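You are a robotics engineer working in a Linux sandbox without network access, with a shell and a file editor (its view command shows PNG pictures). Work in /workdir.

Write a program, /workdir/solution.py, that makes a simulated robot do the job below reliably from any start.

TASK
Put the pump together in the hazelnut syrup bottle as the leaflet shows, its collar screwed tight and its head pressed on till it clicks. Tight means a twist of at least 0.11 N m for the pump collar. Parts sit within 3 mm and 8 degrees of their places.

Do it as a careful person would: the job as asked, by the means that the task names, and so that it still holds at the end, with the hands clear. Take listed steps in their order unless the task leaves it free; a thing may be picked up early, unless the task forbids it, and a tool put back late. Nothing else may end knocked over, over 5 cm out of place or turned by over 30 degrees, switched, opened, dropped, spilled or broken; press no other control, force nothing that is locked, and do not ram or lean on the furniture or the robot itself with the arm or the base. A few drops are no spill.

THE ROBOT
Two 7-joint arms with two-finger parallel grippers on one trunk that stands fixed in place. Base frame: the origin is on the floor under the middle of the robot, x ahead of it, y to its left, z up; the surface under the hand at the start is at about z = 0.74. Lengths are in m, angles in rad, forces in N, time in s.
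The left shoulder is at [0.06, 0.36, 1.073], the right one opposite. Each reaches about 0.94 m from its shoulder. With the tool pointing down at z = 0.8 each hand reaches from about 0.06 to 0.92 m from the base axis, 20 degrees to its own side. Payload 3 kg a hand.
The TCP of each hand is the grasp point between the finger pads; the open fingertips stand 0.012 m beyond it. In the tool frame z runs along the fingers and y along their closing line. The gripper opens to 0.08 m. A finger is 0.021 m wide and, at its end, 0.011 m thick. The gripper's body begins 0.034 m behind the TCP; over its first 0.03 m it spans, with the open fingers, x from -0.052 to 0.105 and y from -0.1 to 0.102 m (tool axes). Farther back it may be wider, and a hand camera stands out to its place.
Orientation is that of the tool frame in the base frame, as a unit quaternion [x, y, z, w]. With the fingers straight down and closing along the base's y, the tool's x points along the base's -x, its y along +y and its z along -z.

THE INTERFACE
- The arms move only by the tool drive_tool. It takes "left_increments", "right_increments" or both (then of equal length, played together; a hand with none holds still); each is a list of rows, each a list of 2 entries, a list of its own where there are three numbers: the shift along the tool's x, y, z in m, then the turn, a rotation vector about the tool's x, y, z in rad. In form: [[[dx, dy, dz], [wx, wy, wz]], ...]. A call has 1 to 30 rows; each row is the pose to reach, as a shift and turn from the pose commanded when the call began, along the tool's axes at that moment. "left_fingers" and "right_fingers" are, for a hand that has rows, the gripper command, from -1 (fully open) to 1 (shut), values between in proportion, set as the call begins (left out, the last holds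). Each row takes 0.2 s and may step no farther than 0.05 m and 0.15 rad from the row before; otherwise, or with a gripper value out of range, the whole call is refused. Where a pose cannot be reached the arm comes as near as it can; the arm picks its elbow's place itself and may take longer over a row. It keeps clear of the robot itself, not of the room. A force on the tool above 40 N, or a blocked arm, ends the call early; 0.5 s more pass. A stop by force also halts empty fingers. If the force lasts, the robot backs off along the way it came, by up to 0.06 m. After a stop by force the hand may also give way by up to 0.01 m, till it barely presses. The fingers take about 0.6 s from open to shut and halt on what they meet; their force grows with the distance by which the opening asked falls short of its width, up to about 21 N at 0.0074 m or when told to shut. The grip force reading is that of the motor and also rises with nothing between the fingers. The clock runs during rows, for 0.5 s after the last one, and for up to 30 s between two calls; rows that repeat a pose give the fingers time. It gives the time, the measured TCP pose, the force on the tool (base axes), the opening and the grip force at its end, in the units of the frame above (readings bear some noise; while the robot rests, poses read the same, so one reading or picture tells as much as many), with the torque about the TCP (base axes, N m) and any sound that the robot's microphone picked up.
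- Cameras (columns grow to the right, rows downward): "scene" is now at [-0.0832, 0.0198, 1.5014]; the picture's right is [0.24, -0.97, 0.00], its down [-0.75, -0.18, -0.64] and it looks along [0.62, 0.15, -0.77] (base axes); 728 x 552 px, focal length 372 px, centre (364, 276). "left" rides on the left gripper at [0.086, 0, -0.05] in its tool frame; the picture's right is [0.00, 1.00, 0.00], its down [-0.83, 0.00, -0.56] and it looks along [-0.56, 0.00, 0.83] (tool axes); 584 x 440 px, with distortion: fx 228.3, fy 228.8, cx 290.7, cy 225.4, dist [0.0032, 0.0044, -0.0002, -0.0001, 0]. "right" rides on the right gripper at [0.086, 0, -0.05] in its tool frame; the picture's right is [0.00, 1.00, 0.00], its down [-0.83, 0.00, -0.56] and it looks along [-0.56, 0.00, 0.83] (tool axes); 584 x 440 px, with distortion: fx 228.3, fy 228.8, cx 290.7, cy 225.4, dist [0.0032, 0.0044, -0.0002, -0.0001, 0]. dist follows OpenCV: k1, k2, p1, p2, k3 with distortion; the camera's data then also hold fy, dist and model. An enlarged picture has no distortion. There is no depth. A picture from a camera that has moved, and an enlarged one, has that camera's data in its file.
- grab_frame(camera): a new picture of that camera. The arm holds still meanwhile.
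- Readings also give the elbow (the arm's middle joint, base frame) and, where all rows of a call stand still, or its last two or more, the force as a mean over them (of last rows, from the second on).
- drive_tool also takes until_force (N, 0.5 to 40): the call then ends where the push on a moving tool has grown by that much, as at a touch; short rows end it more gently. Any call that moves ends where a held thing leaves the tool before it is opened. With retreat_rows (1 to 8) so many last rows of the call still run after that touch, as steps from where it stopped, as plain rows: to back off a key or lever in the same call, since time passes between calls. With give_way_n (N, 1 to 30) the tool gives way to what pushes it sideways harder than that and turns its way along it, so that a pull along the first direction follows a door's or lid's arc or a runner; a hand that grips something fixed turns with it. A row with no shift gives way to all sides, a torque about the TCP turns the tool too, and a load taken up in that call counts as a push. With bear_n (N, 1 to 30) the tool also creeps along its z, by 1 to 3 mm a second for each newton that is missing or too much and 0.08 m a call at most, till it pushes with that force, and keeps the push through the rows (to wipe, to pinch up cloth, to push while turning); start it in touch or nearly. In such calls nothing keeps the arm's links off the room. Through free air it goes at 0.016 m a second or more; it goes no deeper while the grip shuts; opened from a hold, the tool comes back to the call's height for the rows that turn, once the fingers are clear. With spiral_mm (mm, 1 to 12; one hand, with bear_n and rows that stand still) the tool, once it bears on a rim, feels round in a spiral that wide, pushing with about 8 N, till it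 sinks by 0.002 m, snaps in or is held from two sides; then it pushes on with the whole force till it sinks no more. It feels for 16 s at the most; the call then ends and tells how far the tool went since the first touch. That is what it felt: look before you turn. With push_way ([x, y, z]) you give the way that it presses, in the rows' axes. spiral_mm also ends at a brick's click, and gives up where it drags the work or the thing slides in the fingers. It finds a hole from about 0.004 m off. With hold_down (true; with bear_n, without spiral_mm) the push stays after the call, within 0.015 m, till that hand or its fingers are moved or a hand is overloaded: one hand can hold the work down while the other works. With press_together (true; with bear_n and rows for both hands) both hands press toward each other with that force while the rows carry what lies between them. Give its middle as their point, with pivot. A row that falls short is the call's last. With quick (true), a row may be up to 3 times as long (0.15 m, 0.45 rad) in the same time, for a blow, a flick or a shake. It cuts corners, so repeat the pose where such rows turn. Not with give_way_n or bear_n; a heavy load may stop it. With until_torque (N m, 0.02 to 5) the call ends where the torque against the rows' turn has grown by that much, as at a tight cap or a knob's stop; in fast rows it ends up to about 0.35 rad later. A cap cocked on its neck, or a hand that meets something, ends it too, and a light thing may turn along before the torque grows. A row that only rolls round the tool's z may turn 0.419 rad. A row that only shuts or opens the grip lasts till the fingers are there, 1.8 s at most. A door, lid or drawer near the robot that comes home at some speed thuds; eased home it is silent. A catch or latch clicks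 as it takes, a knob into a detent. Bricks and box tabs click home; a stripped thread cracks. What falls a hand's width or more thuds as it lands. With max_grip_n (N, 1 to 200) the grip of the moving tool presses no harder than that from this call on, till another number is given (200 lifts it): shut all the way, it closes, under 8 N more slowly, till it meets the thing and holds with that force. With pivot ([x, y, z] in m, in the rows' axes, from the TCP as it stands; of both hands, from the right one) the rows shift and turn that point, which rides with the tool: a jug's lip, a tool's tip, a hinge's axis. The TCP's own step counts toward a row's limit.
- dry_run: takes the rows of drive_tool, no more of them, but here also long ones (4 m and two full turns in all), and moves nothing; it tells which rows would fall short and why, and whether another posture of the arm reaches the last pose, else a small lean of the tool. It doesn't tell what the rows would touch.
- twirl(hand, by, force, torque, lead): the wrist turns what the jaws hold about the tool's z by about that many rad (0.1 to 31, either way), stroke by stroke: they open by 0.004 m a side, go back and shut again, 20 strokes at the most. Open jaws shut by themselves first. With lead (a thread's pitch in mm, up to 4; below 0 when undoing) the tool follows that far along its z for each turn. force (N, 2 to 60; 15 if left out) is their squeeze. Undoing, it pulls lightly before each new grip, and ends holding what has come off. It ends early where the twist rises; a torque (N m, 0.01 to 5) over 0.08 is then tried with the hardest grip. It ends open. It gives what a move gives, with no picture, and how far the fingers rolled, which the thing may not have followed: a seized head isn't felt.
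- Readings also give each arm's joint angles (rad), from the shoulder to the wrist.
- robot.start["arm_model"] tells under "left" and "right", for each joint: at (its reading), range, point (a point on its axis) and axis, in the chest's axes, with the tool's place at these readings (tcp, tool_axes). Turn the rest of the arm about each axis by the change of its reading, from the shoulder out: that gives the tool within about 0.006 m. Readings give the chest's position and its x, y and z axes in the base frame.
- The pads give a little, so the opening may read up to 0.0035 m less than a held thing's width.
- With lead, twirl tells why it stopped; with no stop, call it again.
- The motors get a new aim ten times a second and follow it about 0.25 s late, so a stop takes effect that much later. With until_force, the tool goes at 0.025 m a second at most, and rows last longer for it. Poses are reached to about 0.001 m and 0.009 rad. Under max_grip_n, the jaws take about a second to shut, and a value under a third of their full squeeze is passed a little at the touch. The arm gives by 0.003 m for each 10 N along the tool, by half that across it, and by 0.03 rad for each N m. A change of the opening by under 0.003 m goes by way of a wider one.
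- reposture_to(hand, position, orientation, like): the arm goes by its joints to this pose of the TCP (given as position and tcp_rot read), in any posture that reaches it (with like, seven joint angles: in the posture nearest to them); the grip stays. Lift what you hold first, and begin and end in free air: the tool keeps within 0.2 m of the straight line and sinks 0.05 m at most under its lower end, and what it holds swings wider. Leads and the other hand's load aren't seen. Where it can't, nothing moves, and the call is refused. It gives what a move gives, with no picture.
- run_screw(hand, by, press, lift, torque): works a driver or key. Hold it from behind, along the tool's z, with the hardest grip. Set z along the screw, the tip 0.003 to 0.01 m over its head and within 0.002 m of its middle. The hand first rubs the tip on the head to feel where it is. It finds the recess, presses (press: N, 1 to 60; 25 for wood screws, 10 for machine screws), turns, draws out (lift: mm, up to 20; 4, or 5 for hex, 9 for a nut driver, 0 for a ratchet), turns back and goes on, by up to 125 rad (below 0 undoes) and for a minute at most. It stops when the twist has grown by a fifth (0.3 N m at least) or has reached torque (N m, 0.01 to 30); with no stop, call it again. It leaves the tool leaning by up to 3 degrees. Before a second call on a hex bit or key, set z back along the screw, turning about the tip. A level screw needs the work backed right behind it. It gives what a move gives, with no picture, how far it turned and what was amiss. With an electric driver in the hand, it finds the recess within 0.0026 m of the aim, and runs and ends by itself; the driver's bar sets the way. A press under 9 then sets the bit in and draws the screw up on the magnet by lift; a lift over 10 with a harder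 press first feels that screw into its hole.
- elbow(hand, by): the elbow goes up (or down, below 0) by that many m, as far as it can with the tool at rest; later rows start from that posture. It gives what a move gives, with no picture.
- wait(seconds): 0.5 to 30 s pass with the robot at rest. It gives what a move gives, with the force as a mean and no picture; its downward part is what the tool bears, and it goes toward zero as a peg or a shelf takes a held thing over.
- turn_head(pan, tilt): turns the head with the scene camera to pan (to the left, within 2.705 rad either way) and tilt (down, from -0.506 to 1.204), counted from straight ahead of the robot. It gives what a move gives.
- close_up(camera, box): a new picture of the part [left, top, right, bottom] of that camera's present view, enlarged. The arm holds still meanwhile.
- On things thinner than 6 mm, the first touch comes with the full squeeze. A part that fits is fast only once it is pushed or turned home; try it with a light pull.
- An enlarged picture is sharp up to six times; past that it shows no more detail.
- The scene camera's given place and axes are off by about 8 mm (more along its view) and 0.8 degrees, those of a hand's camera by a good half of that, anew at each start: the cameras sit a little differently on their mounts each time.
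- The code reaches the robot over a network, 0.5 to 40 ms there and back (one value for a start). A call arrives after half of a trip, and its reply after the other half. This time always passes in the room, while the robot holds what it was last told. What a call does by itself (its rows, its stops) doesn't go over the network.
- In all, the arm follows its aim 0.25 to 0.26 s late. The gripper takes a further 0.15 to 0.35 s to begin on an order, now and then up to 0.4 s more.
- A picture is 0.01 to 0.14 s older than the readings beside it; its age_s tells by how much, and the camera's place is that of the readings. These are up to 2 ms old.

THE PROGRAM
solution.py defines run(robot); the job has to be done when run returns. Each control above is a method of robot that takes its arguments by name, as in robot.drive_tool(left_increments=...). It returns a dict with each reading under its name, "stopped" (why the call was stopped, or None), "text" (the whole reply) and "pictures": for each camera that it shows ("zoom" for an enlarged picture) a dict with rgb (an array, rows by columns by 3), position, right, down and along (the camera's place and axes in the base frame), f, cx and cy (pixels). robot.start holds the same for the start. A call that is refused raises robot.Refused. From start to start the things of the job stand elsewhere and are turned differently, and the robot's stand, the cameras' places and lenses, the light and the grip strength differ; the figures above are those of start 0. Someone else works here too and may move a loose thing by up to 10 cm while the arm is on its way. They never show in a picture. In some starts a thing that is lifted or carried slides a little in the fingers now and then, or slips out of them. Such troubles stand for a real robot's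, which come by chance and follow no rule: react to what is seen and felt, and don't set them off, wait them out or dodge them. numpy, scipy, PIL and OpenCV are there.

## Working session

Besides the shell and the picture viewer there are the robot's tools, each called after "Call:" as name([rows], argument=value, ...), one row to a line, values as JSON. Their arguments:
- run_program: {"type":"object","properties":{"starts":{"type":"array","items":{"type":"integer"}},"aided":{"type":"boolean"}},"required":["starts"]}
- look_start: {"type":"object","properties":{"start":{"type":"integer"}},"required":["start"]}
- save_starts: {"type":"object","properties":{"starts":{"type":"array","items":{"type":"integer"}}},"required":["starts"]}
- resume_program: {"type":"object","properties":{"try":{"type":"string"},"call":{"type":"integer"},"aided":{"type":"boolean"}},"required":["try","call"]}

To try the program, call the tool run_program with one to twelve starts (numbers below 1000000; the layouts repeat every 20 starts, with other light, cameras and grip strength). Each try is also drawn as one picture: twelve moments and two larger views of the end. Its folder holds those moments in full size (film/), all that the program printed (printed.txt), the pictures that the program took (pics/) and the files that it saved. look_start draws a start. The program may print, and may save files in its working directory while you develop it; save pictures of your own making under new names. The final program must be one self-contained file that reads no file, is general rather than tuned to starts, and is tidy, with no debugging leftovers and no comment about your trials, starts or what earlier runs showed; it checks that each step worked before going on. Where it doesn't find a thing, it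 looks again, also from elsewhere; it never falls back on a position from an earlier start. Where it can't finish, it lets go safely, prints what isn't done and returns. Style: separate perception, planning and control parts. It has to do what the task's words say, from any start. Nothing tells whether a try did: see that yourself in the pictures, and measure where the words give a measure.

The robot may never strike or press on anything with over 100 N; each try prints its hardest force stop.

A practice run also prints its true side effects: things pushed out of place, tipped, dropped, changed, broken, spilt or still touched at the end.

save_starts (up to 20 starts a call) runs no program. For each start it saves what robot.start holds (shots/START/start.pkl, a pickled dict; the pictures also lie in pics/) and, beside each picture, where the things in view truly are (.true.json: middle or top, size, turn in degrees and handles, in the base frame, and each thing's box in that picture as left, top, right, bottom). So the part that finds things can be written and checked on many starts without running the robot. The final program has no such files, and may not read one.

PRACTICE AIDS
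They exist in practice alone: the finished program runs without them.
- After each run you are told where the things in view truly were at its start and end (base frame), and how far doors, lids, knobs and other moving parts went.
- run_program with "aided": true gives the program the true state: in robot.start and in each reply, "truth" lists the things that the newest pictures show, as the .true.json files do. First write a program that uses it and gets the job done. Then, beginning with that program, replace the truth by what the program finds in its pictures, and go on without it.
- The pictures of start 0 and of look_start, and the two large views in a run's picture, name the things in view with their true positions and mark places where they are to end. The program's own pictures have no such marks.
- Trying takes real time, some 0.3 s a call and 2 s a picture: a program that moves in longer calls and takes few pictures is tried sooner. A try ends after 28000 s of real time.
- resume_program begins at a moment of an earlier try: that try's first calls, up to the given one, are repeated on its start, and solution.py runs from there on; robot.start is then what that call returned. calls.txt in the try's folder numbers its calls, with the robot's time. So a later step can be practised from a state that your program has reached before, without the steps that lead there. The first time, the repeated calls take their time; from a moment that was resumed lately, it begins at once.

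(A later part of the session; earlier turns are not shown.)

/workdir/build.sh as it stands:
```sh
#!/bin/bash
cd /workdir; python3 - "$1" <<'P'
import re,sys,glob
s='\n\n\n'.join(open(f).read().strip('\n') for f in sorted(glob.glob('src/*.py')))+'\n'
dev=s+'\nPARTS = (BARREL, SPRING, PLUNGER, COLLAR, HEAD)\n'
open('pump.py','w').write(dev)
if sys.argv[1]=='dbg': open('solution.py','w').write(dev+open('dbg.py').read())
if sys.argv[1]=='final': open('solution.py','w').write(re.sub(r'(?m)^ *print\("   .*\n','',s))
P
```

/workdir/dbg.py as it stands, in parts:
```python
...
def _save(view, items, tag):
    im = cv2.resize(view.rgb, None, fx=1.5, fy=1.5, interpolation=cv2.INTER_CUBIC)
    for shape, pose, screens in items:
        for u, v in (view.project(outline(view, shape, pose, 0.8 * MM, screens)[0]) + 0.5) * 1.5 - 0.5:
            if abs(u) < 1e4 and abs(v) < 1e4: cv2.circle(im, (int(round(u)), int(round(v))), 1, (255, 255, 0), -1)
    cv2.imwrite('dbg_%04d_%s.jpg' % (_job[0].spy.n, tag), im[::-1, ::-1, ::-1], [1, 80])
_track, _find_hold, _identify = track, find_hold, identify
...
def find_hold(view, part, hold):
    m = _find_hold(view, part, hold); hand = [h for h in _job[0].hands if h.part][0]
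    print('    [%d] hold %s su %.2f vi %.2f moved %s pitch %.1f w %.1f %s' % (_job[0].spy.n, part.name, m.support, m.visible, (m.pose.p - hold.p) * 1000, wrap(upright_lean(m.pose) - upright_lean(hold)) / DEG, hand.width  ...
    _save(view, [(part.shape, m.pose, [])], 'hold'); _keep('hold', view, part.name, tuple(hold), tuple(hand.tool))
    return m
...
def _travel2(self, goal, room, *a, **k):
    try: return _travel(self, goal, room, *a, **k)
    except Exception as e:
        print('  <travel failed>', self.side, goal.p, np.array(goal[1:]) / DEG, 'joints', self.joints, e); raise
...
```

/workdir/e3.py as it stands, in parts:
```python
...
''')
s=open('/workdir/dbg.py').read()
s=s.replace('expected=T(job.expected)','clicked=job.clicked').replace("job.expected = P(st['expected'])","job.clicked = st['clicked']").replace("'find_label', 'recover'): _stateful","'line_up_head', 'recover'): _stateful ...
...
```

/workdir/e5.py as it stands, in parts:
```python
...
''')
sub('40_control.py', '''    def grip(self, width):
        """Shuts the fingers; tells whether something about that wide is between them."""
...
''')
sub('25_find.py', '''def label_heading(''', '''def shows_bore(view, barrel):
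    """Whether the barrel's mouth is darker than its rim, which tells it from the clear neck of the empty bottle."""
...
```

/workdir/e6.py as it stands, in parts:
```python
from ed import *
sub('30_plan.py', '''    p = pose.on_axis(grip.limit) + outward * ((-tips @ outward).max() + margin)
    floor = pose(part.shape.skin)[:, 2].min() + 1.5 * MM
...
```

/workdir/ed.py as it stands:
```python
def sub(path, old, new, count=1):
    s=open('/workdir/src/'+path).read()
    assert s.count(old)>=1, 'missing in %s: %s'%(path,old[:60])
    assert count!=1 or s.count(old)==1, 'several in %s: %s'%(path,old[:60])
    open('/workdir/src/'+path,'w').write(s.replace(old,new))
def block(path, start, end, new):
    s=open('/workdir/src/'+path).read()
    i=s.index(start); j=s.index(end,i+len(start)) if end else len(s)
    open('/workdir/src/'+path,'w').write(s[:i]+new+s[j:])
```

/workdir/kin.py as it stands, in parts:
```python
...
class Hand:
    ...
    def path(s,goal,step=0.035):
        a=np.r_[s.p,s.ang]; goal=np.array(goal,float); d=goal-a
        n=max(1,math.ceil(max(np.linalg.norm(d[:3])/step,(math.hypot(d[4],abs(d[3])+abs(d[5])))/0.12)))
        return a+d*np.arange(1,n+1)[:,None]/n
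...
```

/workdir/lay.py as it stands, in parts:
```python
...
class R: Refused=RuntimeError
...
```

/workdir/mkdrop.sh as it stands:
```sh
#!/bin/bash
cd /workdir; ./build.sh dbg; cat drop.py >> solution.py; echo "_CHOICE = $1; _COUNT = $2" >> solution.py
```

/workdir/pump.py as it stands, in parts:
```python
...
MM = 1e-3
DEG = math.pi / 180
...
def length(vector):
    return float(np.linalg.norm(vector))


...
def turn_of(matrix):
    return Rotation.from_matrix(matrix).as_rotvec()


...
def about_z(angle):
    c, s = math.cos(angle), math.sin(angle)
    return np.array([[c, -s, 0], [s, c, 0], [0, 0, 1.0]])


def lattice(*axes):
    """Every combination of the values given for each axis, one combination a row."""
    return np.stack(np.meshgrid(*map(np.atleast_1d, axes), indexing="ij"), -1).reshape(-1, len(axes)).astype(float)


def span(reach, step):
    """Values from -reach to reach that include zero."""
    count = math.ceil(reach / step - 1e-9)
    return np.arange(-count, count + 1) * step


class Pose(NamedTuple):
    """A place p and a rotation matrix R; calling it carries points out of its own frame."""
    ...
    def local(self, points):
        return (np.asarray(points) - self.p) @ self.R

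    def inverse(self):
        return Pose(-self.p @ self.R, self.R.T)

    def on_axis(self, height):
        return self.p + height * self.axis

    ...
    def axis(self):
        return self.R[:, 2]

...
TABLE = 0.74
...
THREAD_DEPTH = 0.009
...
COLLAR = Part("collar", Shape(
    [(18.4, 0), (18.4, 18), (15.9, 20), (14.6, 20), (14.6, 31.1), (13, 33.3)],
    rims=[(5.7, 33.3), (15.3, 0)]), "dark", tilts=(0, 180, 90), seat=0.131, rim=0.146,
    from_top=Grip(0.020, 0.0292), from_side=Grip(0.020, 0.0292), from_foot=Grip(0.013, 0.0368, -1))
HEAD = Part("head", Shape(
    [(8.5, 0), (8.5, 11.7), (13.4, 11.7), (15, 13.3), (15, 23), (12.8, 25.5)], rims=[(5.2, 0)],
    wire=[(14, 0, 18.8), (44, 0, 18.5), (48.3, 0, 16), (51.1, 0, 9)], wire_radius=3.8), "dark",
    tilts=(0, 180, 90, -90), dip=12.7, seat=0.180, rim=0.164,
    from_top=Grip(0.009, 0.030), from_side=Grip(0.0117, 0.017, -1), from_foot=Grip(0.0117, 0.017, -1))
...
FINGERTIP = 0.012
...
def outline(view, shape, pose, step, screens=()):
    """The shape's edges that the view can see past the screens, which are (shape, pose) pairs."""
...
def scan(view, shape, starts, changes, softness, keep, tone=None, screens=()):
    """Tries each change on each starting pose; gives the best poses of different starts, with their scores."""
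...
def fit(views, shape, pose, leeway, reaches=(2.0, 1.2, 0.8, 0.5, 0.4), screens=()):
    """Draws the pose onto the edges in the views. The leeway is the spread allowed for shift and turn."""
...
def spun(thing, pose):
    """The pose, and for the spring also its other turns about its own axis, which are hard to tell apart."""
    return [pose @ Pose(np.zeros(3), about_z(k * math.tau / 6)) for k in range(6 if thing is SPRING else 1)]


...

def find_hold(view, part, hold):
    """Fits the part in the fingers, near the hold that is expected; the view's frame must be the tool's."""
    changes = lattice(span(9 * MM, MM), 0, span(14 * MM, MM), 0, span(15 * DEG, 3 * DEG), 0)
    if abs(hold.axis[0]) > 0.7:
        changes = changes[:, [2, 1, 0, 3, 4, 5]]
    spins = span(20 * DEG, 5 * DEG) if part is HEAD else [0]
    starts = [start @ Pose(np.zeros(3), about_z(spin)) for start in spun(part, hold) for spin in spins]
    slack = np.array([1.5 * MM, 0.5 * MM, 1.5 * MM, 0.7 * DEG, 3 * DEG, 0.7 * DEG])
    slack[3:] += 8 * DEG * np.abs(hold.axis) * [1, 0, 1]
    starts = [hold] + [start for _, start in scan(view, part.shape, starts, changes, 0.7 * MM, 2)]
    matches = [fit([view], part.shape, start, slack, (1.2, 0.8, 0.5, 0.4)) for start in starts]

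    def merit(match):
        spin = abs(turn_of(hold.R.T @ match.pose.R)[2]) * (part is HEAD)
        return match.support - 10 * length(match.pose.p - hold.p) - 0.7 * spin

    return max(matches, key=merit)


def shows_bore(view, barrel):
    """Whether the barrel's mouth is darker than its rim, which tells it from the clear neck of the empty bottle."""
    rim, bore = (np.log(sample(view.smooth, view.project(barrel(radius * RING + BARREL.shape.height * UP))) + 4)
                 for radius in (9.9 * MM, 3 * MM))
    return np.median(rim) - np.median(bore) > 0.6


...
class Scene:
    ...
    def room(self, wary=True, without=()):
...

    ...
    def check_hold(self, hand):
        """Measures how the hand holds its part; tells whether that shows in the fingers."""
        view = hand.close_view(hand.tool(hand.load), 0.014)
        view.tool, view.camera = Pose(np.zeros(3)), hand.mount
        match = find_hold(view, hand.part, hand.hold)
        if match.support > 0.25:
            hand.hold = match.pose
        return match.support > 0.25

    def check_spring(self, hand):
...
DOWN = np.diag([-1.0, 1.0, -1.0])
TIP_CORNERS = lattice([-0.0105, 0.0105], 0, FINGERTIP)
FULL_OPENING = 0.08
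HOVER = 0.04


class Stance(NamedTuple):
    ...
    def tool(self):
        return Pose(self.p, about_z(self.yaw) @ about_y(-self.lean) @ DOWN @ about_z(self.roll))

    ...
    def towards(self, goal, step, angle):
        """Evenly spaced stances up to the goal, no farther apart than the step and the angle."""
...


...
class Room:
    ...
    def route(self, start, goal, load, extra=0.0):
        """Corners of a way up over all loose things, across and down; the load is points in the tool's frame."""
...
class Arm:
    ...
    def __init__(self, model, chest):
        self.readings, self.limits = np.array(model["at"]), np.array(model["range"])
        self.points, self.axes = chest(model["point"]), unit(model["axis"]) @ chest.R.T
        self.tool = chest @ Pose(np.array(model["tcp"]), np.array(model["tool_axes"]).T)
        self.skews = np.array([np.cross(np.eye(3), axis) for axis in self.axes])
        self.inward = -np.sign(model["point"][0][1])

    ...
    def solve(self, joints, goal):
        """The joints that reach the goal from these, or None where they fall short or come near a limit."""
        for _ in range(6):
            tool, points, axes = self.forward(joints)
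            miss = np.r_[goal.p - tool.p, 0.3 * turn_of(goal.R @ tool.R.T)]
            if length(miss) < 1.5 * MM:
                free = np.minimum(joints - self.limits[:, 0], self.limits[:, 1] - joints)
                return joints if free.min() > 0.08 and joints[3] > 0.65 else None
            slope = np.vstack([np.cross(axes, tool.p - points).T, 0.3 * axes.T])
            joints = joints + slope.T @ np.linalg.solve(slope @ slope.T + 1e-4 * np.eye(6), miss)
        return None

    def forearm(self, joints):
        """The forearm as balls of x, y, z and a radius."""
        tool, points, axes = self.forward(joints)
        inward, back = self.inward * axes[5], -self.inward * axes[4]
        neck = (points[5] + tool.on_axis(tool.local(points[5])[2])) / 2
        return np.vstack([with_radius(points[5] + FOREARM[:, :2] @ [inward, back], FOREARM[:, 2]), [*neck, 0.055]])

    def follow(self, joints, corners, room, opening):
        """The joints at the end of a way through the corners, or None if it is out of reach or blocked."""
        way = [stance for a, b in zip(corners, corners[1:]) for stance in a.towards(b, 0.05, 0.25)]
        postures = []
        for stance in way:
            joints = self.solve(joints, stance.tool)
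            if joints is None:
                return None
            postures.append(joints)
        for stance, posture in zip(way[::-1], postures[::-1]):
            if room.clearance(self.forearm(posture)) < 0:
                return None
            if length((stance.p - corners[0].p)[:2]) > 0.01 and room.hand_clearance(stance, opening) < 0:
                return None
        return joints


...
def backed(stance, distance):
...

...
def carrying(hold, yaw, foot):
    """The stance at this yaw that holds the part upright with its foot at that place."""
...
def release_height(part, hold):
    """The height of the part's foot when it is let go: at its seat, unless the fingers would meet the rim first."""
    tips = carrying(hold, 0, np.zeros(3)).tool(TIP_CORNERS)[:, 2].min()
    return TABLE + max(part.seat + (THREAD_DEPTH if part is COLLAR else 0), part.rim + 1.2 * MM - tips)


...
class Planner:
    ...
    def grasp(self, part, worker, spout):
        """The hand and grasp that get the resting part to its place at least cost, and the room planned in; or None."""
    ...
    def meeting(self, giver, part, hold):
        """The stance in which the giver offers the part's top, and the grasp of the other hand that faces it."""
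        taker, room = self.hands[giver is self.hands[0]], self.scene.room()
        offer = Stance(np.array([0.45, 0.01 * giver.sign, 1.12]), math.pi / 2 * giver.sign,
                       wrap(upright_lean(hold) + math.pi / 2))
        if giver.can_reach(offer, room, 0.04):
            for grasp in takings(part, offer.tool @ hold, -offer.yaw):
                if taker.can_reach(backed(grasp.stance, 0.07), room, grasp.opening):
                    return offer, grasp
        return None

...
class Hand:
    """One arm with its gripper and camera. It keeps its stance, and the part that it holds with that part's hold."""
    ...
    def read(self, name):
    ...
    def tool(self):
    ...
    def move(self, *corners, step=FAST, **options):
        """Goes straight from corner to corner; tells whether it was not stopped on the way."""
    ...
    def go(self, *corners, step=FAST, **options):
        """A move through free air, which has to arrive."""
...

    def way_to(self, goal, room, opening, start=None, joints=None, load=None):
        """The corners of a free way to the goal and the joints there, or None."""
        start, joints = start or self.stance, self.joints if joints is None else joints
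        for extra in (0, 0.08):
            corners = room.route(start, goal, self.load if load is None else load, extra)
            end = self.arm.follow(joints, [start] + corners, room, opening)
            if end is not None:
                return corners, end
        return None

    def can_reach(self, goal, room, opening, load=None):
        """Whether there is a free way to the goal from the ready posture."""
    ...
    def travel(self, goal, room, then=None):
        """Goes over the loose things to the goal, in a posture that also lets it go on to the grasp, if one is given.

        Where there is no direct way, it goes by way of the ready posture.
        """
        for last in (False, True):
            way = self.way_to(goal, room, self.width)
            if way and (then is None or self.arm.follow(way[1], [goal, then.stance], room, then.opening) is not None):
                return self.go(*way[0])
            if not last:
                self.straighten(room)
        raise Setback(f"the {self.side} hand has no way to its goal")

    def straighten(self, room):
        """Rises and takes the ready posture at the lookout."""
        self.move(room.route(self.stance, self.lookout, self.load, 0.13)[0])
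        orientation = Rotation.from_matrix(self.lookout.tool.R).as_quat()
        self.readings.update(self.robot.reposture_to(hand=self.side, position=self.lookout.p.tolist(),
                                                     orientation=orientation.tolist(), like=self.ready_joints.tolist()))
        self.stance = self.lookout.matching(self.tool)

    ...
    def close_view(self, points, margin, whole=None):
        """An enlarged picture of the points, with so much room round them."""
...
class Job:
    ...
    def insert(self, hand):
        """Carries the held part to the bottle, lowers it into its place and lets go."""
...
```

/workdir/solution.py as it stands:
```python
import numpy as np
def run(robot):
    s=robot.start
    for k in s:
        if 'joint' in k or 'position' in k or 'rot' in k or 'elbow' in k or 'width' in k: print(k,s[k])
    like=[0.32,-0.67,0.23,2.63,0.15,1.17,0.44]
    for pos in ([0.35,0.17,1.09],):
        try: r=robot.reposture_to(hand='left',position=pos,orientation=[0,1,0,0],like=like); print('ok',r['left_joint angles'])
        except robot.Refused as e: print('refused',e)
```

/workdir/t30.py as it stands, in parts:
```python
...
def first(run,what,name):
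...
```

```bash
cd /workdir && cat > /tmp/e.py <<'E'
import sys; sys.path.insert(0,'/workdir')
from ed import *
block('25_find.py','def find_hold(','def shows_bore','''def find_hold(view, part, hold, screens):
    """Fits the part in the fingers, near the hold that is expected; the frame of view and screens is the tool's."""
    near = lattice(span(2 * MM, MM), 0, span(2 * MM, MM), 0, span(3 * DEG, 3 * DEG), 0)
    far = lattice(span(9 * MM, MM), 0, span(14 * MM, MM), 0, span(15 * DEG, 3 * DEG), 0)
    if abs(hold.axis[0]) > 0.7:
        far = far[:, [2, 1, 0, 3, 4, 5]]
    spins = span(20 * DEG, 5 * DEG) if part is HEAD else [0]
    guesses = [guess @ Pose(np.zeros(3), about_z(spin)) for guess in spun(part, hold) for spin in spins]
    slack = np.array([1.5 * MM, 0.5 * MM, 1.5 * MM, 0.7 * DEG, 3 * DEG, 0.7 * DEG])
    slack[3:] += 8 * DEG * np.abs(hold.axis) * [1, 0, 1]
    starts = [hold] + [start for changes in (near, far)
                       for _, start in scan(view, part.shape, guesses, changes, 0.7 * MM, 2, screens=screens)]
    matches = [fit([view], part.shape, start, slack, (1.2, 0.8, 0.5, 0.4), screens) for start in starts]
    gripped = hold.local(np.zeros(3))[2]

    def merit(match):
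        slide, swing = length(match.pose.on_axis(gripped) - hold.on_axis(gripped)), length(match.pose.axis - hold.axis)
        spin = abs(turn_of(hold.R.T @ match.pose.R)[2]) * (part is HEAD)
        return match.support - 6 * slide - 0.7 * (swing + spin)

    return max(matches, key=merit)


''')
sub('27_scene.py','''        """Measures how the hand holds its part; tells whether that shows in the fingers."""
        view = hand.close_view(hand.tool(hand.load), 0.014)
        view.tool, view.camera = Pose(np.zeros(3)), hand.mount
        match = find_hold(view, hand.part, hand.hold)
        if match.support > 0.25:
            hand.hold = match.pose
        return match.support > 0.25
''','''        """Measures how the hand holds its part; tells whether the picture leaves room for it to be in the fingers."""
        view = hand.close_view(hand.tool(hand.load), 0.014)
        view.tool, view.camera = Pose(np.zeros(3)), hand.mount
        screens = [(shape, hand.tool.inverse() @ pose) for shape, pose in self.screens(hand.part)]
        if outline(view, hand.part.shape, hand.hold, MM, screens)[2] < 0.15:
            return True
        match = find_hold(view, hand.part, hand.hold, screens)
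        if match.support > 0.25:
            hand.hold = match.pose
        return match.support > 0.25
''')
sub('30_plan.py','''TIP_CORNERS = lattice([-0.0105, 0.0105], 0, FINGERTIP)
''','''TIP_CORNERS = lattice([-0.0105, 0.0105], 0, FINGERTIP)
PAD_CORNERS = lattice([-0.0105, 0.0105], 0, [FINGERTIP, -0.008])
PLANNING_MARGIN, DRIVING_MARGIN = 0.13, 0.05  # How far the joints keep from their limits.
''')
sub('30_plan.py','''    tips = carrying(hold, 0, np.zeros(3)).tool(TIP_CORNERS)[:, 2].min()
    return TABLE + max(part.seat + (THREAD_DEPTH if part is COLLAR else 0), part.rim + 1.2 * MM - tips)''','''    pads = carrying(hold, 0, np.zeros(3)).tool(PAD_CORNERS)[:, 2].min()
    return TABLE + max(part.seat + (THREAD_DEPTH if part is COLLAR else 0), part.rim + 1.2 * MM - pads)''')
sub('30_plan.py','''        self.points, self.axes = chest(model["point"])''','''        self.limits[3, 0] = 0.55  # The elbow stays bent.
        self.points, self.axes = chest(model["point"])''')
sub('30_plan.py','''        """The joints that reach the goal from these, or None where they fall short or come near a limit."""''','''        """The joints that reach the goal from these, or None where they fall short."""''')
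sub('30_plan.py','''                free = np.minimum(joints - self.limits[:, 0], self.limits[:, 1] - joints)
                return joints if free.min() > 0.08 and joints[3] > 0.65 else None
''','''                return joints
''')
sub('30_plan.py','''    def forearm(self, joints):''','''    def play(self, joints):
        """How far each joint is from its nearer limit."""
        return np.minimum(joints - self.limits[:, 0], self.limits[:, 1] - joints)

    def forearm(self, joints):''')
sub('30_plan.py','''    def follow(self, joints, corners, room, opening):
        """The joints at the end of a way through the corners, or None if it is out of reach or blocked."""
        way = [stance for a, b in zip(corners, corners[1:]) for stance in a.towards(b, 0.05, 0.25)]
        postures = []
        for stance in way:
            joints = self.solve(joints, stance.tool)
            if joints is None:
                return None
''','''    def follow(self, joints, corners, room, opening, margin):
        """The joints at the end of a way through the corners, or None if it is out of reach or blocked.

        A joint keeps the margin from its limits, unless it begins nearer to one and comes no closer.
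        """
        way = [stance for a, b in zip(corners, corners[1:]) for stance in a.towards(b, 0.05, 0.25)]
        postures, least = [], np.minimum(margin, self.play(joints) - 0.02)
        for stance in way:
            joints = self.solve(joints, stance.tool)
            if joints is None or (self.play(joints) < least).any():
                return None
''')
sub('40_control.py','''    def way_to(self, goal, room, opening, start=None, joints=None, load=None):''','''    def way_to(self, goal, room, opening, start=None, joints=None, load=None, margin=PLANNING_MARGIN):''')
sub('40_control.py','''[start] + corners, room, opening)''','''[start] + corners, room, opening, margin)''')
sub('40_control.py','''            way = self.way_to(goal, room, self.width)
            if way and (then is None or self.arm.follow(way[1], [goal, then.stance], room, then.opening) is not None):
                return self.go(*way[0])
''','''            corners, joints = self.way_to(goal, room, self.width, margin=DRIVING_MARGIN) or (None, None)
            if corners and then:
                joints = self.arm.follow(joints, [goal, then.stance], room, then.opening, DRIVING_MARGIN)
            if joints is not None:
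                return self.go(*corners)
''')
sub('40_control.py','''        """Rises and takes the ready posture at the lookout."""
        self.move(room.route(self.stance, self.lookout, self.load, 0.13)[0])
        orientation''','''        """Rises and takes the ready posture; where the robot finds no way for that, it is led to the lookout first."""
        above, *onward = room.route(self.stance, self.lookout, self.load, 0.13)
        self.move(above)
        try:
            self.take_ready_posture()
        except self.robot.Refused:
            self.move(*onward)
            self.take_ready_posture()

    def take_ready_posture(self):
        orientation''')
sub('35_choose.py','''                if taker.can_reach(backed(grasp.stance, 0.07), room, grasp.opening):''','''                if all(taker.can_reach(backed(grasp.stance, way), room, grasp.opening) for way in (0.14, 0)):''')
s=open('/workdir/dbg.py').read()
s=s.replace('''def find_hold(view, part, hold):
    m = _find_hold(view, part, hold);''','''def find_hold(view, part, hold, screens):
    m = _find_hold(view, part, hold, screens);''').replace("_save(view, [(part.shape, m.pose, [])], 'hold')","_save(view, [(part.shape, m.pose, screens)], 'hold')")
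open('/workdir/dbg.py','w').write(s)
E
python3 t16.py 0 > o_c.txt & python3 t16.py 1 > o_h.txt; wait; sort o_c.txt o_h.txt | sed 's/ [0-9]*s$//' > /tmp/before.txt; python3 /tmp/e.py && ./build.sh dbg && (python3 t16.py 0 > o_c.txt & python3 t16.py 1 > o_h.txt; wait); sort o_c.txt o_h.txt | sed 's/ [0-9]*s$//' > /tmp/after.txt; diff /tmp/before.txt /tmp/after.txt | cut -c1-200; awk 'length>120{print FILENAME": "FNR}' pump.py
```

```text
2c2
< 21 bar l y   0 l  0 o16 m1 c15 | spr l y   0 l  0 o16 m1 c15 | plu r y   3 l  0 o16 m1 c15 | col r y   0 l  0 o16 m1 c15 | hea r y -60 l 15 o16 m1 c 4
---
> 21 bar l y   0 l  0 o16 m1 c15 | spr l y   0 l  0 o16 m1 c15 | plu r y   3 l  0 o16 m1 c15 | col r y   0 l  0 o16 m1 c15 | hea r y -45 l 30 o16 m1 c12
13,14c13,14
< 32 bar r y   0 l  0 o16 m1 c15 | spr r y   0 l  0 o16 m1 c15 | plu r y   0 l  0 o16 m1 c10 | col r y   0 l  0 o16 m1 c15 | hea r y -59 l  0 o16 m1 c15
< 33 bar l y   0 l  0 o16 m1 c15 | spr r y   0 l  0 o16 m1 c10 | plu r y   0 l  0 o16 m1 c15 | col l y -15 l  0 o16 m1 c15 | hea l y  14 l  0 o16 m1 c15
---
> 32 bar r y   0 l  0 o16 m1 c15 | spr r y   0 l  0 o16 m1 c15 | plu r y   0 l  0 o16 m1 c10 | col r y   0 l  0 o16 m1 c15 | hea r y 106 l  0 o16 m1 c15
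> 33 bar l y   0 l  0 o16 m1 c15 | spr r y   0 l  0 o16 m1 c10 | plu r y   0 l  0 o16 m1 c15 | col l y -15 l  0 o16 m1 c15 | hea r y  14 l  0 o16 m1 c15
pump.py: 2205
```

Call:
run_program(starts=[141,149,161,169,189,209], aided=true)

```text
start 141: the program ran to its end; ended at 524 s after 373 calls; force stops 0; side effects: none; picture: runs/045_start141/film.png
truly, at the start (base frame, m): hazelnut syrup bottle middle [0.318, -0.104, 0.812], turned 59.0 degrees; pump barrel middle [0.361, 0.18, 0.825], turned -88.0 degrees; pump spring middle [0.539, 0.111, 0.758], turned 110.0 degrees; pump plunger middle [0.285, 0.172, 0.747], turned 93.0 degrees; pump collar middle [0.487, -0.14, 0.756], turned 113.0 degrees; pump head middle [0.274, -0.042, 0.753], turned 122.0 degrees; drying stand middle [0.364, 0.102, 0.773], turned -88.0 degrees; pump leaflet middle [0.805, -0.039, 0.873], turned -90.0 degrees; green espresso cup middle [0.455, -0.585, 0.771], turned -110.0 degrees
truly, at the end (base frame, m): hazelnut syrup bottle middle [0.316, -0.106, 0.812], turned 60.0 degrees; pump barrel middle [0.316, -0.106, 0.824], turned -89.0 degrees; pump spring middle [0.315, -0.105, 0.861], turned 108.0 degrees; pump plunger middle [0.315, -0.106, 0.906], turned 104.0 degrees; pump collar middle [0.316, -0.106, 0.887], turned 115.0 degrees; pump head middle [0.332, -0.115, 0.934], turned 61.0 degrees; bean funnel middle [0.43, 0.73, 0.873], turned -90.0 degrees; blue espresso cup middle [0.34, -0.59, 0.771], turned -85.0 degrees; green espresso cup middle [0.455, -0.585, 0.771], turned -110.0 degrees; red espresso cup middle [0.33, -0.7, 0.771], turned -78.0 degrees; yellow espresso cup middle [0.445, -0.695, 0.771], turned -65.0 degrees; scrap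 tray middle [0.51, 0.56, 0.754], turned -90.0 degrees; milk portion middle [0.55, -0.635, 0.753], turned -60.0 degrees
                                                                                                                                                                                                                                                                                                                                                                                                                                                                                                                                                                                                                                                                                                                                                                                                                                                                                                                                                                                                                                                                                                                                                                                                                                                                                                                                                                                                                                                                                                                                                                                                                                                                                                                                                                                                                                                                                                                                                                                                                                                                                                                                                                                                                                                                                                                                                                        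                                                                                                                                                                                                                          .

start 149: the program ran to its end; ended at 538 s after 398 calls; force stops 0; side effects: none; picture: runs/045_start149/film.png
truly, at the start (base frame, m): hazelnut syrup bottle middle [0.524, -0.117, 0.812], turned 17.0 degrees; pump barrel middle [0.591, 0.128, 0.825], turned -83.0 degrees; pump spring middle [0.657, 0.033, 0.747], turned -83.0 degrees; pump plunger middle [0.672, 0.19, 0.767], turned -136.0 degrees; pump collar middle [0.539, 0.256, 0.756], turned 123.0 degrees; pump head middle [0.645, -0.123, 0.753], turned 161.0 degrees; scrap tray middle [0.61, 0.51, 0.754], turned -90.0 degrees; worn burr middle [0.46, 0.51, 0.752], turned -70.0 degrees; bean funnel middle [0.53, 0.68, 0.873], turned -90.0 degrees; drying stand middle [0.6, 0.051, 0.773], turned -83.0 degrees; pump leaflet middle [0.836, 0.069, 0.873], turned -96.0 degrees
truly, at the end (base frame, m): hazelnut syrup bottle middle [0.523, -0.117, 0.812], turned 27.0 degrees; pump barrel middle [0.523, -0.117, 0.824], turned -74.0 degrees; pump plunger middle [0.523, -0.117, 0.906], turned -124.0 degrees; pump collar middle [0.523, -0.117, 0.887], turned 134.0 degrees; pump head middle [0.532, -0.134, 0.933], turned 27.0 degrees; bean funnel middle [0.53, 0.68, 0.873], turned -90.0 degrees; blue espresso cup middle [0.44, -0.64, 0.771], turned -85.0 degrees; worn burr middle [0.46, 0.51, 0.752], turned -70.0 degrees; red espresso cup middle [0.43, -0.75, 0.771], turned -78.0 degrees; green espresso cup middle [0.555, -0.635, 0.771], turned -110.0 degrees
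                                                                                                                                                                                                                                                                                                                                                                                                                                                                                                                                                                                                                                                                                                                                                                                                                                                                                                                                                                                                                                                                                                                                                                                                                                                                                                                                                                                                                                                                                                                                                                                                                                                                                                                                                                                                                                                                                                                                                                                                                                                                                                                                                                                                                                                                                                                                                                                                                                                                                                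                                                                                                  .

start 161: the program ran to its end; ended at 549 s after 396 calls; force stops 0; side effects: none; picture: runs/045_start161/film.png
truly, at the start (base frame, m): hazelnut syrup bottle middle [0.318, -0.104, 0.812], turned 59.0 degrees; pump barrel middle [0.361, 0.18, 0.825], turned -88.0 degrees; pump spring middle [0.539, 0.111, 0.758], turned 110.0 degrees; pump plunger middle [0.285, 0.172, 0.747], turned 92.0 degrees; pump collar middle [0.487, -0.14, 0.756], turned 113.0 degrees; pump head middle [0.274, -0.042, 0.753], turned 122.0 degrees; drying stand middle [0.364, 0.102, 0.773], turned -88.0 degrees; pump leaflet middle [0.805, -0.04, 0.873], turned -90.0 degrees
truly, at the end (base frame, m): hazelnut syrup bottle middle [0.316, -0.107, 0.812], turned 61.0 degrees; pump barrel middle [0.315, -0.107, 0.824], turned -88.0 degrees; pump spring middle [0.315, -0.106, 0.861], turned 117.0 degrees; pump plunger middle [0.315, -0.106, 0.906], turned 103.0 degrees; pump collar middle [0.316, -0.107, 0.888], turned 120.0 degrees; pump head middle [0.332, -0.117, 0.933], turned 59.0 degrees; bean funnel middle [0.43, 0.73, 0.873], turned -90.0 degrees; blue espresso cup middle [0.34, -0.59, 0.771], turned -85.0 degrees; green espresso cup middle [0.455, -0.585, 0.771], turned -110.0 degrees; red espresso cup middle [0.33, -0.7, 0.771], turned -78.0 degrees; yellow espresso cup middle [0.445, -0.695, 0.771], turned -65.0 degrees; scrap tray middle [0.51, 0.56, 0.754], turned -90.0 degrees; milk portion middle [0.55, -0.635, 0.753], turned -60.0 degrees
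                                                                                                                                                                                                                                                                                                                                                                                                                                                                                                                                                                                                                                                                                                                                                                                                                                                                                                                                                                                                                                                                                                                                                                                                                                                                                                                                                                                                                                                                                                                                                                                                                                                                                                                                                                                                                                                                                                                                                                                                                                                                                                                                                                                                                                                                                                                                                                                                                                                                                                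                                                                                                  .

start 169: the program ran to its end; ended at 524 s after 377 calls; force stops 0; side effects: none; picture: runs/045_start169/film.png
truly, at the start (base frame, m): hazelnut syrup bottle middle [0.524, -0.117, 0.812], turned 17.0 degrees; pump barrel middle [0.591, 0.128, 0.825], turned -83.0 degrees; pump spring middle [0.657, 0.033, 0.747], turned -83.0 degrees; pump plunger middle [0.672, 0.19, 0.767], turned -136.0 degrees; pump collar middle [0.539, 0.255, 0.756], turned 123.0 degrees; pump head middle [0.645, -0.124, 0.753], turned 161.0 degrees; drying stand middle [0.6, 0.051, 0.773], turned -83.0 degrees; pump leaflet middle [0.836, 0.069, 0.873], turned -96.0 degrees
truly, at the end (base frame, m): hazelnut syrup bottle middle [0.523, -0.116, 0.812], turned 18.0 degrees; pump barrel middle [0.523, -0.115, 0.824], turned -91.0 degrees; pump plunger middle [0.524, -0.115, 0.906], turned -136.0 degrees; pump collar middle [0.523, -0.116, 0.887], turned 124.0 degrees; pump head middle [0.53, -0.133, 0.933], turned 19.0 degrees; bean funnel middle [0.53, 0.68, 0.873], turned -90.0 degrees; blue espresso cup middle [0.44, -0.64, 0.771], turned -85.0 degrees; worn burr middle [0.46, 0.51, 0.752], turned -70.0 degrees; red espresso cup middle [0.43, -0.75, 0.771], turned -78.0 degrees; green espresso cup middle [0.555, -0.635, 0.771], turned -110.0 degrees
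                                                                                                                                                                                                                                                                                                                                                                                                                                                                                                                                                                                                                                                                                                                                                                                                                                                                                                                                                                                                                                                                                                                                                                                                                                                                                                                                                                                                                                                                                                                                                                                                                                                                                                                                                                                                                                                                                                                                                                                                                                                                                                                                                                                                                                                                                                                                                                                                                                                                                                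                                                                                                  .

start 189: the program ran to its end; ended at 606 s after 461 calls; force stops 0; side effects: none; picture: runs/045_start189/film.png
truly, at the start (base frame, m): hazelnut syrup bottle middle [0.524, -0.117, 0.812], turned 17.0 degrees; pump barrel middle [0.591, 0.128, 0.825], turned -83.0 degrees; pump spring middle [0.657, 0.033, 0.747], turned -83.0 degrees; pump plunger middle [0.672, 0.19, 0.767], turned -136.0 degrees; pump collar middle [0.539, 0.256, 0.756], turned 123.0 degrees; pump head middle [0.645, -0.123, 0.753], turned 161.0 degrees; pump leaflet middle [0.836, 0.069, 0.873], turned -96.0 degrees; drying stand middle [0.6, 0.051, 0.773], turned -83.0 degrees; scrap tray middle [0.61, 0.51, 0.754], turned -90.0 degrees; worn burr middle [0.46, 0.51, 0.752], turned -70.0 degrees; bean funnel middle [0.53, 0.68, 0.873], turned -90.0 degrees
truly, at the end (base frame, m): hazelnut syrup bottle middle [0.523, -0.117, 0.812], turned 24.0 degrees; pump barrel middle [0.523, -0.117, 0.824], turned -77.0 degrees; pump plunger middle [0.523, -0.117, 0.906], turned -149.0 degrees; pump collar middle [0.523, -0.117, 0.887], turned 129.0 degrees; pump head middle [0.53, -0.137, 0.932], turned 24.0 degrees; bean funnel middle [0.53, 0.68, 0.873], turned -90.0 degrees; blue espresso cup middle [0.44, -0.64, 0.771], turned -85.0 degrees; worn burr middle [0.46, 0.51, 0.752], turned -70.0 degrees; red espresso cup middle [0.43, -0.75, 0.771], turned -78.0 degrees; green espresso cup middle [0.555, -0.635, 0.771], turned -110.0 degrees
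                                                                                                                                                                                                                                                                                                                                                                                                                                                                                                                                                                                                                                                                                                                                                                                                                                                                                                                                                                                                                                                                                                                                                                                                                                                                                                                                                                                                                                                                                                                                                                                                                                                                                                                                                                                                                                                                                                                                                                                                                                                                                                                                                                                                                                                                                                                                                                                                                                                                                                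                                                                                                  .

start 209: the program ran to its end; ended at 553 s after 414 calls; force stops 0; side effects: none; picture: runs/045_start209/film.png
truly, at the start (base frame, m): hazelnut syrup bottle middle [0.524, -0.117, 0.812], turned 17.0 degrees; pump barrel middle [0.591, 0.128, 0.825], turned -83.0 degrees; pump spring middle [0.657, 0.033, 0.747], turned -83.0 degrees; pump plunger middle [0.672, 0.19, 0.767], turned -136.0 degrees; pump collar middle [0.539, 0.256, 0.756], turned 123.0 degrees; pump head middle [0.645, -0.123, 0.753], turned 161.0 degrees; scrap tray middle [0.61, 0.51, 0.754], turned -90.0 degrees; worn burr middle [0.46, 0.51, 0.752], turned -70.0 degrees; drying stand middle [0.6, 0.051, 0.773], turned -83.0 degrees; bean funnel middle [0.53, 0.68, 0.873], turned -90.0 degrees; pump leaflet middle [0.836, 0.069, 0.873], turned -96.0 degrees
truly, at the end (base frame, m): hazelnut syrup bottle middle [0.523, -0.114, 0.812], turned 18.0 degrees; pump barrel middle [0.523, -0.114, 0.824], turned -82.0 degrees; pump plunger middle [0.523, -0.115, 0.906], turned -136.0 degrees; pump collar middle [0.523, -0.114, 0.887], turned 124.0 degrees; pump head middle [0.53, -0.134, 0.933], turned 19.0 degrees; bean funnel middle [0.53, 0.68, 0.873], turned -90.0 degrees; blue espresso cup middle [0.44, -0.64, 0.771], turned -85.0 degrees; worn burr middle [0.46, 0.51, 0.752], turned -70.0 degrees; red espresso cup middle [0.43, -0.75, 0.771], turned -78.0 degrees; green espresso cup middle [0.555, -0.635, 0.771], turned -110.0 degrees
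                                                                                                                                                                                                                                                                                                                                                                                                                                                                                                                                                                                                                                                                                                                                                                                                                                                                                                                                                                                                                                                                                                                                                                                                                                                                                                                                                                                                                                                                                                                                                                                                                                                                                                                                                                                                                                                                                                                                                                                                                                                                                                                                                                                                                                                                                                                                                                                                                                                                                                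                                                                                                  .
```

```bash
cd /workdir; for d in runs/045_*; do echo == $d; grep -E 'Could not|While|Not done|straighten|travel failed|set_down|hold (spring|plunger|head)|rim \[' $d/printed.txt | sed 's/true.*//; s/^ *//' | grep -v -E 'hold (spring|plunger|head) .* pitch -?[0-2]\.. w .* err \[ ?-?[01]\.[0-9 ] +-?[01]\.[0-9 ] ' | cut -c1-130; done
```

```text
== runs/045_start141
== runs/045_start149
Could not put on the collar yet: the collar is not where it was
[343] hold head su 0.69 vi 0.72 moved [-1.11  0.25  1.6 ] pitch -1.3 w 15.8 err [-2.1 -0.7 -1.4] tilt 91.0/90 
<straighten 356> left [-0.29 -0.24  0.65  2.56  1.95  1.43  0.01] [0.45 0.02 1.12] [ 91.4  -90.81  43.82]
== runs/045_start161
rim [ 0.4   0.16 -0.74]
rim [ 1.08 -0.58 -0.74]
rim [-0.85  0.37 -0.64]
== runs/045_start169
== runs/045_start189
<travel failed> left [ 0.52 -0.12  0.96] [7.34 0.   0.  ] joints [ 0.35  0.54  0.26  1.67 -0.16  0.95  0.79] the left hand was sto
Could not put in the spring yet: the left hand was stopped: stopped in row 9 (left hand): the held thing left the tool; the comman
Could not put in the plunger yet: the left hand was stopped: stopped in row 6 (left hand): the held thing left the tool; the comma
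[409] hold head su 0.70 vi 0.70 moved [-0.77  0.09 -0.61] pitch 3.0 w 15.9 err [ 1.3  0.1 -0.3] tilt 87.3/91 
<straighten 422> left [-0.46 -0.29  0.81  2.54  1.92  1.44  0.09] [0.45 0.02 1.12] [ 90.48 -87.48  42.03]
[427] hold head su 0.82 vi 0.81 moved [-0.35 -0.16 -0.39] pitch 3.5 w 28.1 err [ 0.2 -0.1  0.2] tilt 3.9/3 
== runs/045_start209
rim [ 1.08 -0.18 -2.06]
rim [ 0.46  1.25 -1.89]
rim [-0.5  -0.37 -2.14]
rim [-0.39  1.04 -1.99]
rim [ 0.21 -0.12 -2.18]
[361] hold head su 0.66 vi 0.58 moved [-2.07  0.06  1.27] pitch -1.7 w 15.8 err [-2.   0.  -1.9] tilt 91.6/91 
```

```bash
cd /workdir && cat drop.py | cut -c1-200; ./build.sh dbg; cat > refuse.py <<'E'
_take = Hand.take_ready_posture
def _take2(self):
    if length(self.stance.p - self.lookout.p) > 0.02:
        print('  <practice refusal>'); raise self.robot.Refused('practice refusal')
    print('  <at lookout>', self.joints); return _take(self)
Hand.take_ready_posture = _take2
E
./mkdrop.sh "['spring','plunger','collar','head']" 2; cat refuse.py >> solution.py
```

```text
# ---- practice only: let chosen parts fall once while they are carried ----
_DROP = None
_travel = Hand.travel
def _dropping(self, goal, room, then=None):
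    global _DROP
    if _DROP is None:
        rng = np.random.default_rng(int(self.lens['rgb'].sum()) % 100000)
        _DROP = {n: rng.uniform(0.15, 0.8) for n in rng.choice(_CHOICE, _COUNT, replace=False)}
        print('will drop', _DROP)
    if self.part and self.part.name in _DROP:
        share = _DROP.pop(self.part.name)
        way = self.way_to(goal, room, self.width)
        if way:
            a, b = way[0][:2]
            rows = a.towards(b, 0.02, 0.1); k = int(share * len(rows))
            self.go(a, rows[max(k - 4, 0)])
            self.move(rows[k], step=0.02, opening=self.width + 0.02)
            self.set_opening(self.width + 0.02); self.set_opening(0)
            raise Setback('PRACTICE DROP ' + self.part.name)
    return _travel(self, goal, room, then)
Hand.travel = _dropping
```

```bash
cd /workdir && sed -i 's/^_travel = Hand.travel/_travel1 = Hand.travel/; s/try: return _travel(self/try: return _travel1(self/' dbg.py && ./mkdrop.sh "['spring','plunger','collar','head']" 2; cat refuse.py >> solution.py; python3 -c "import solution"
```

```text
(no output)
```

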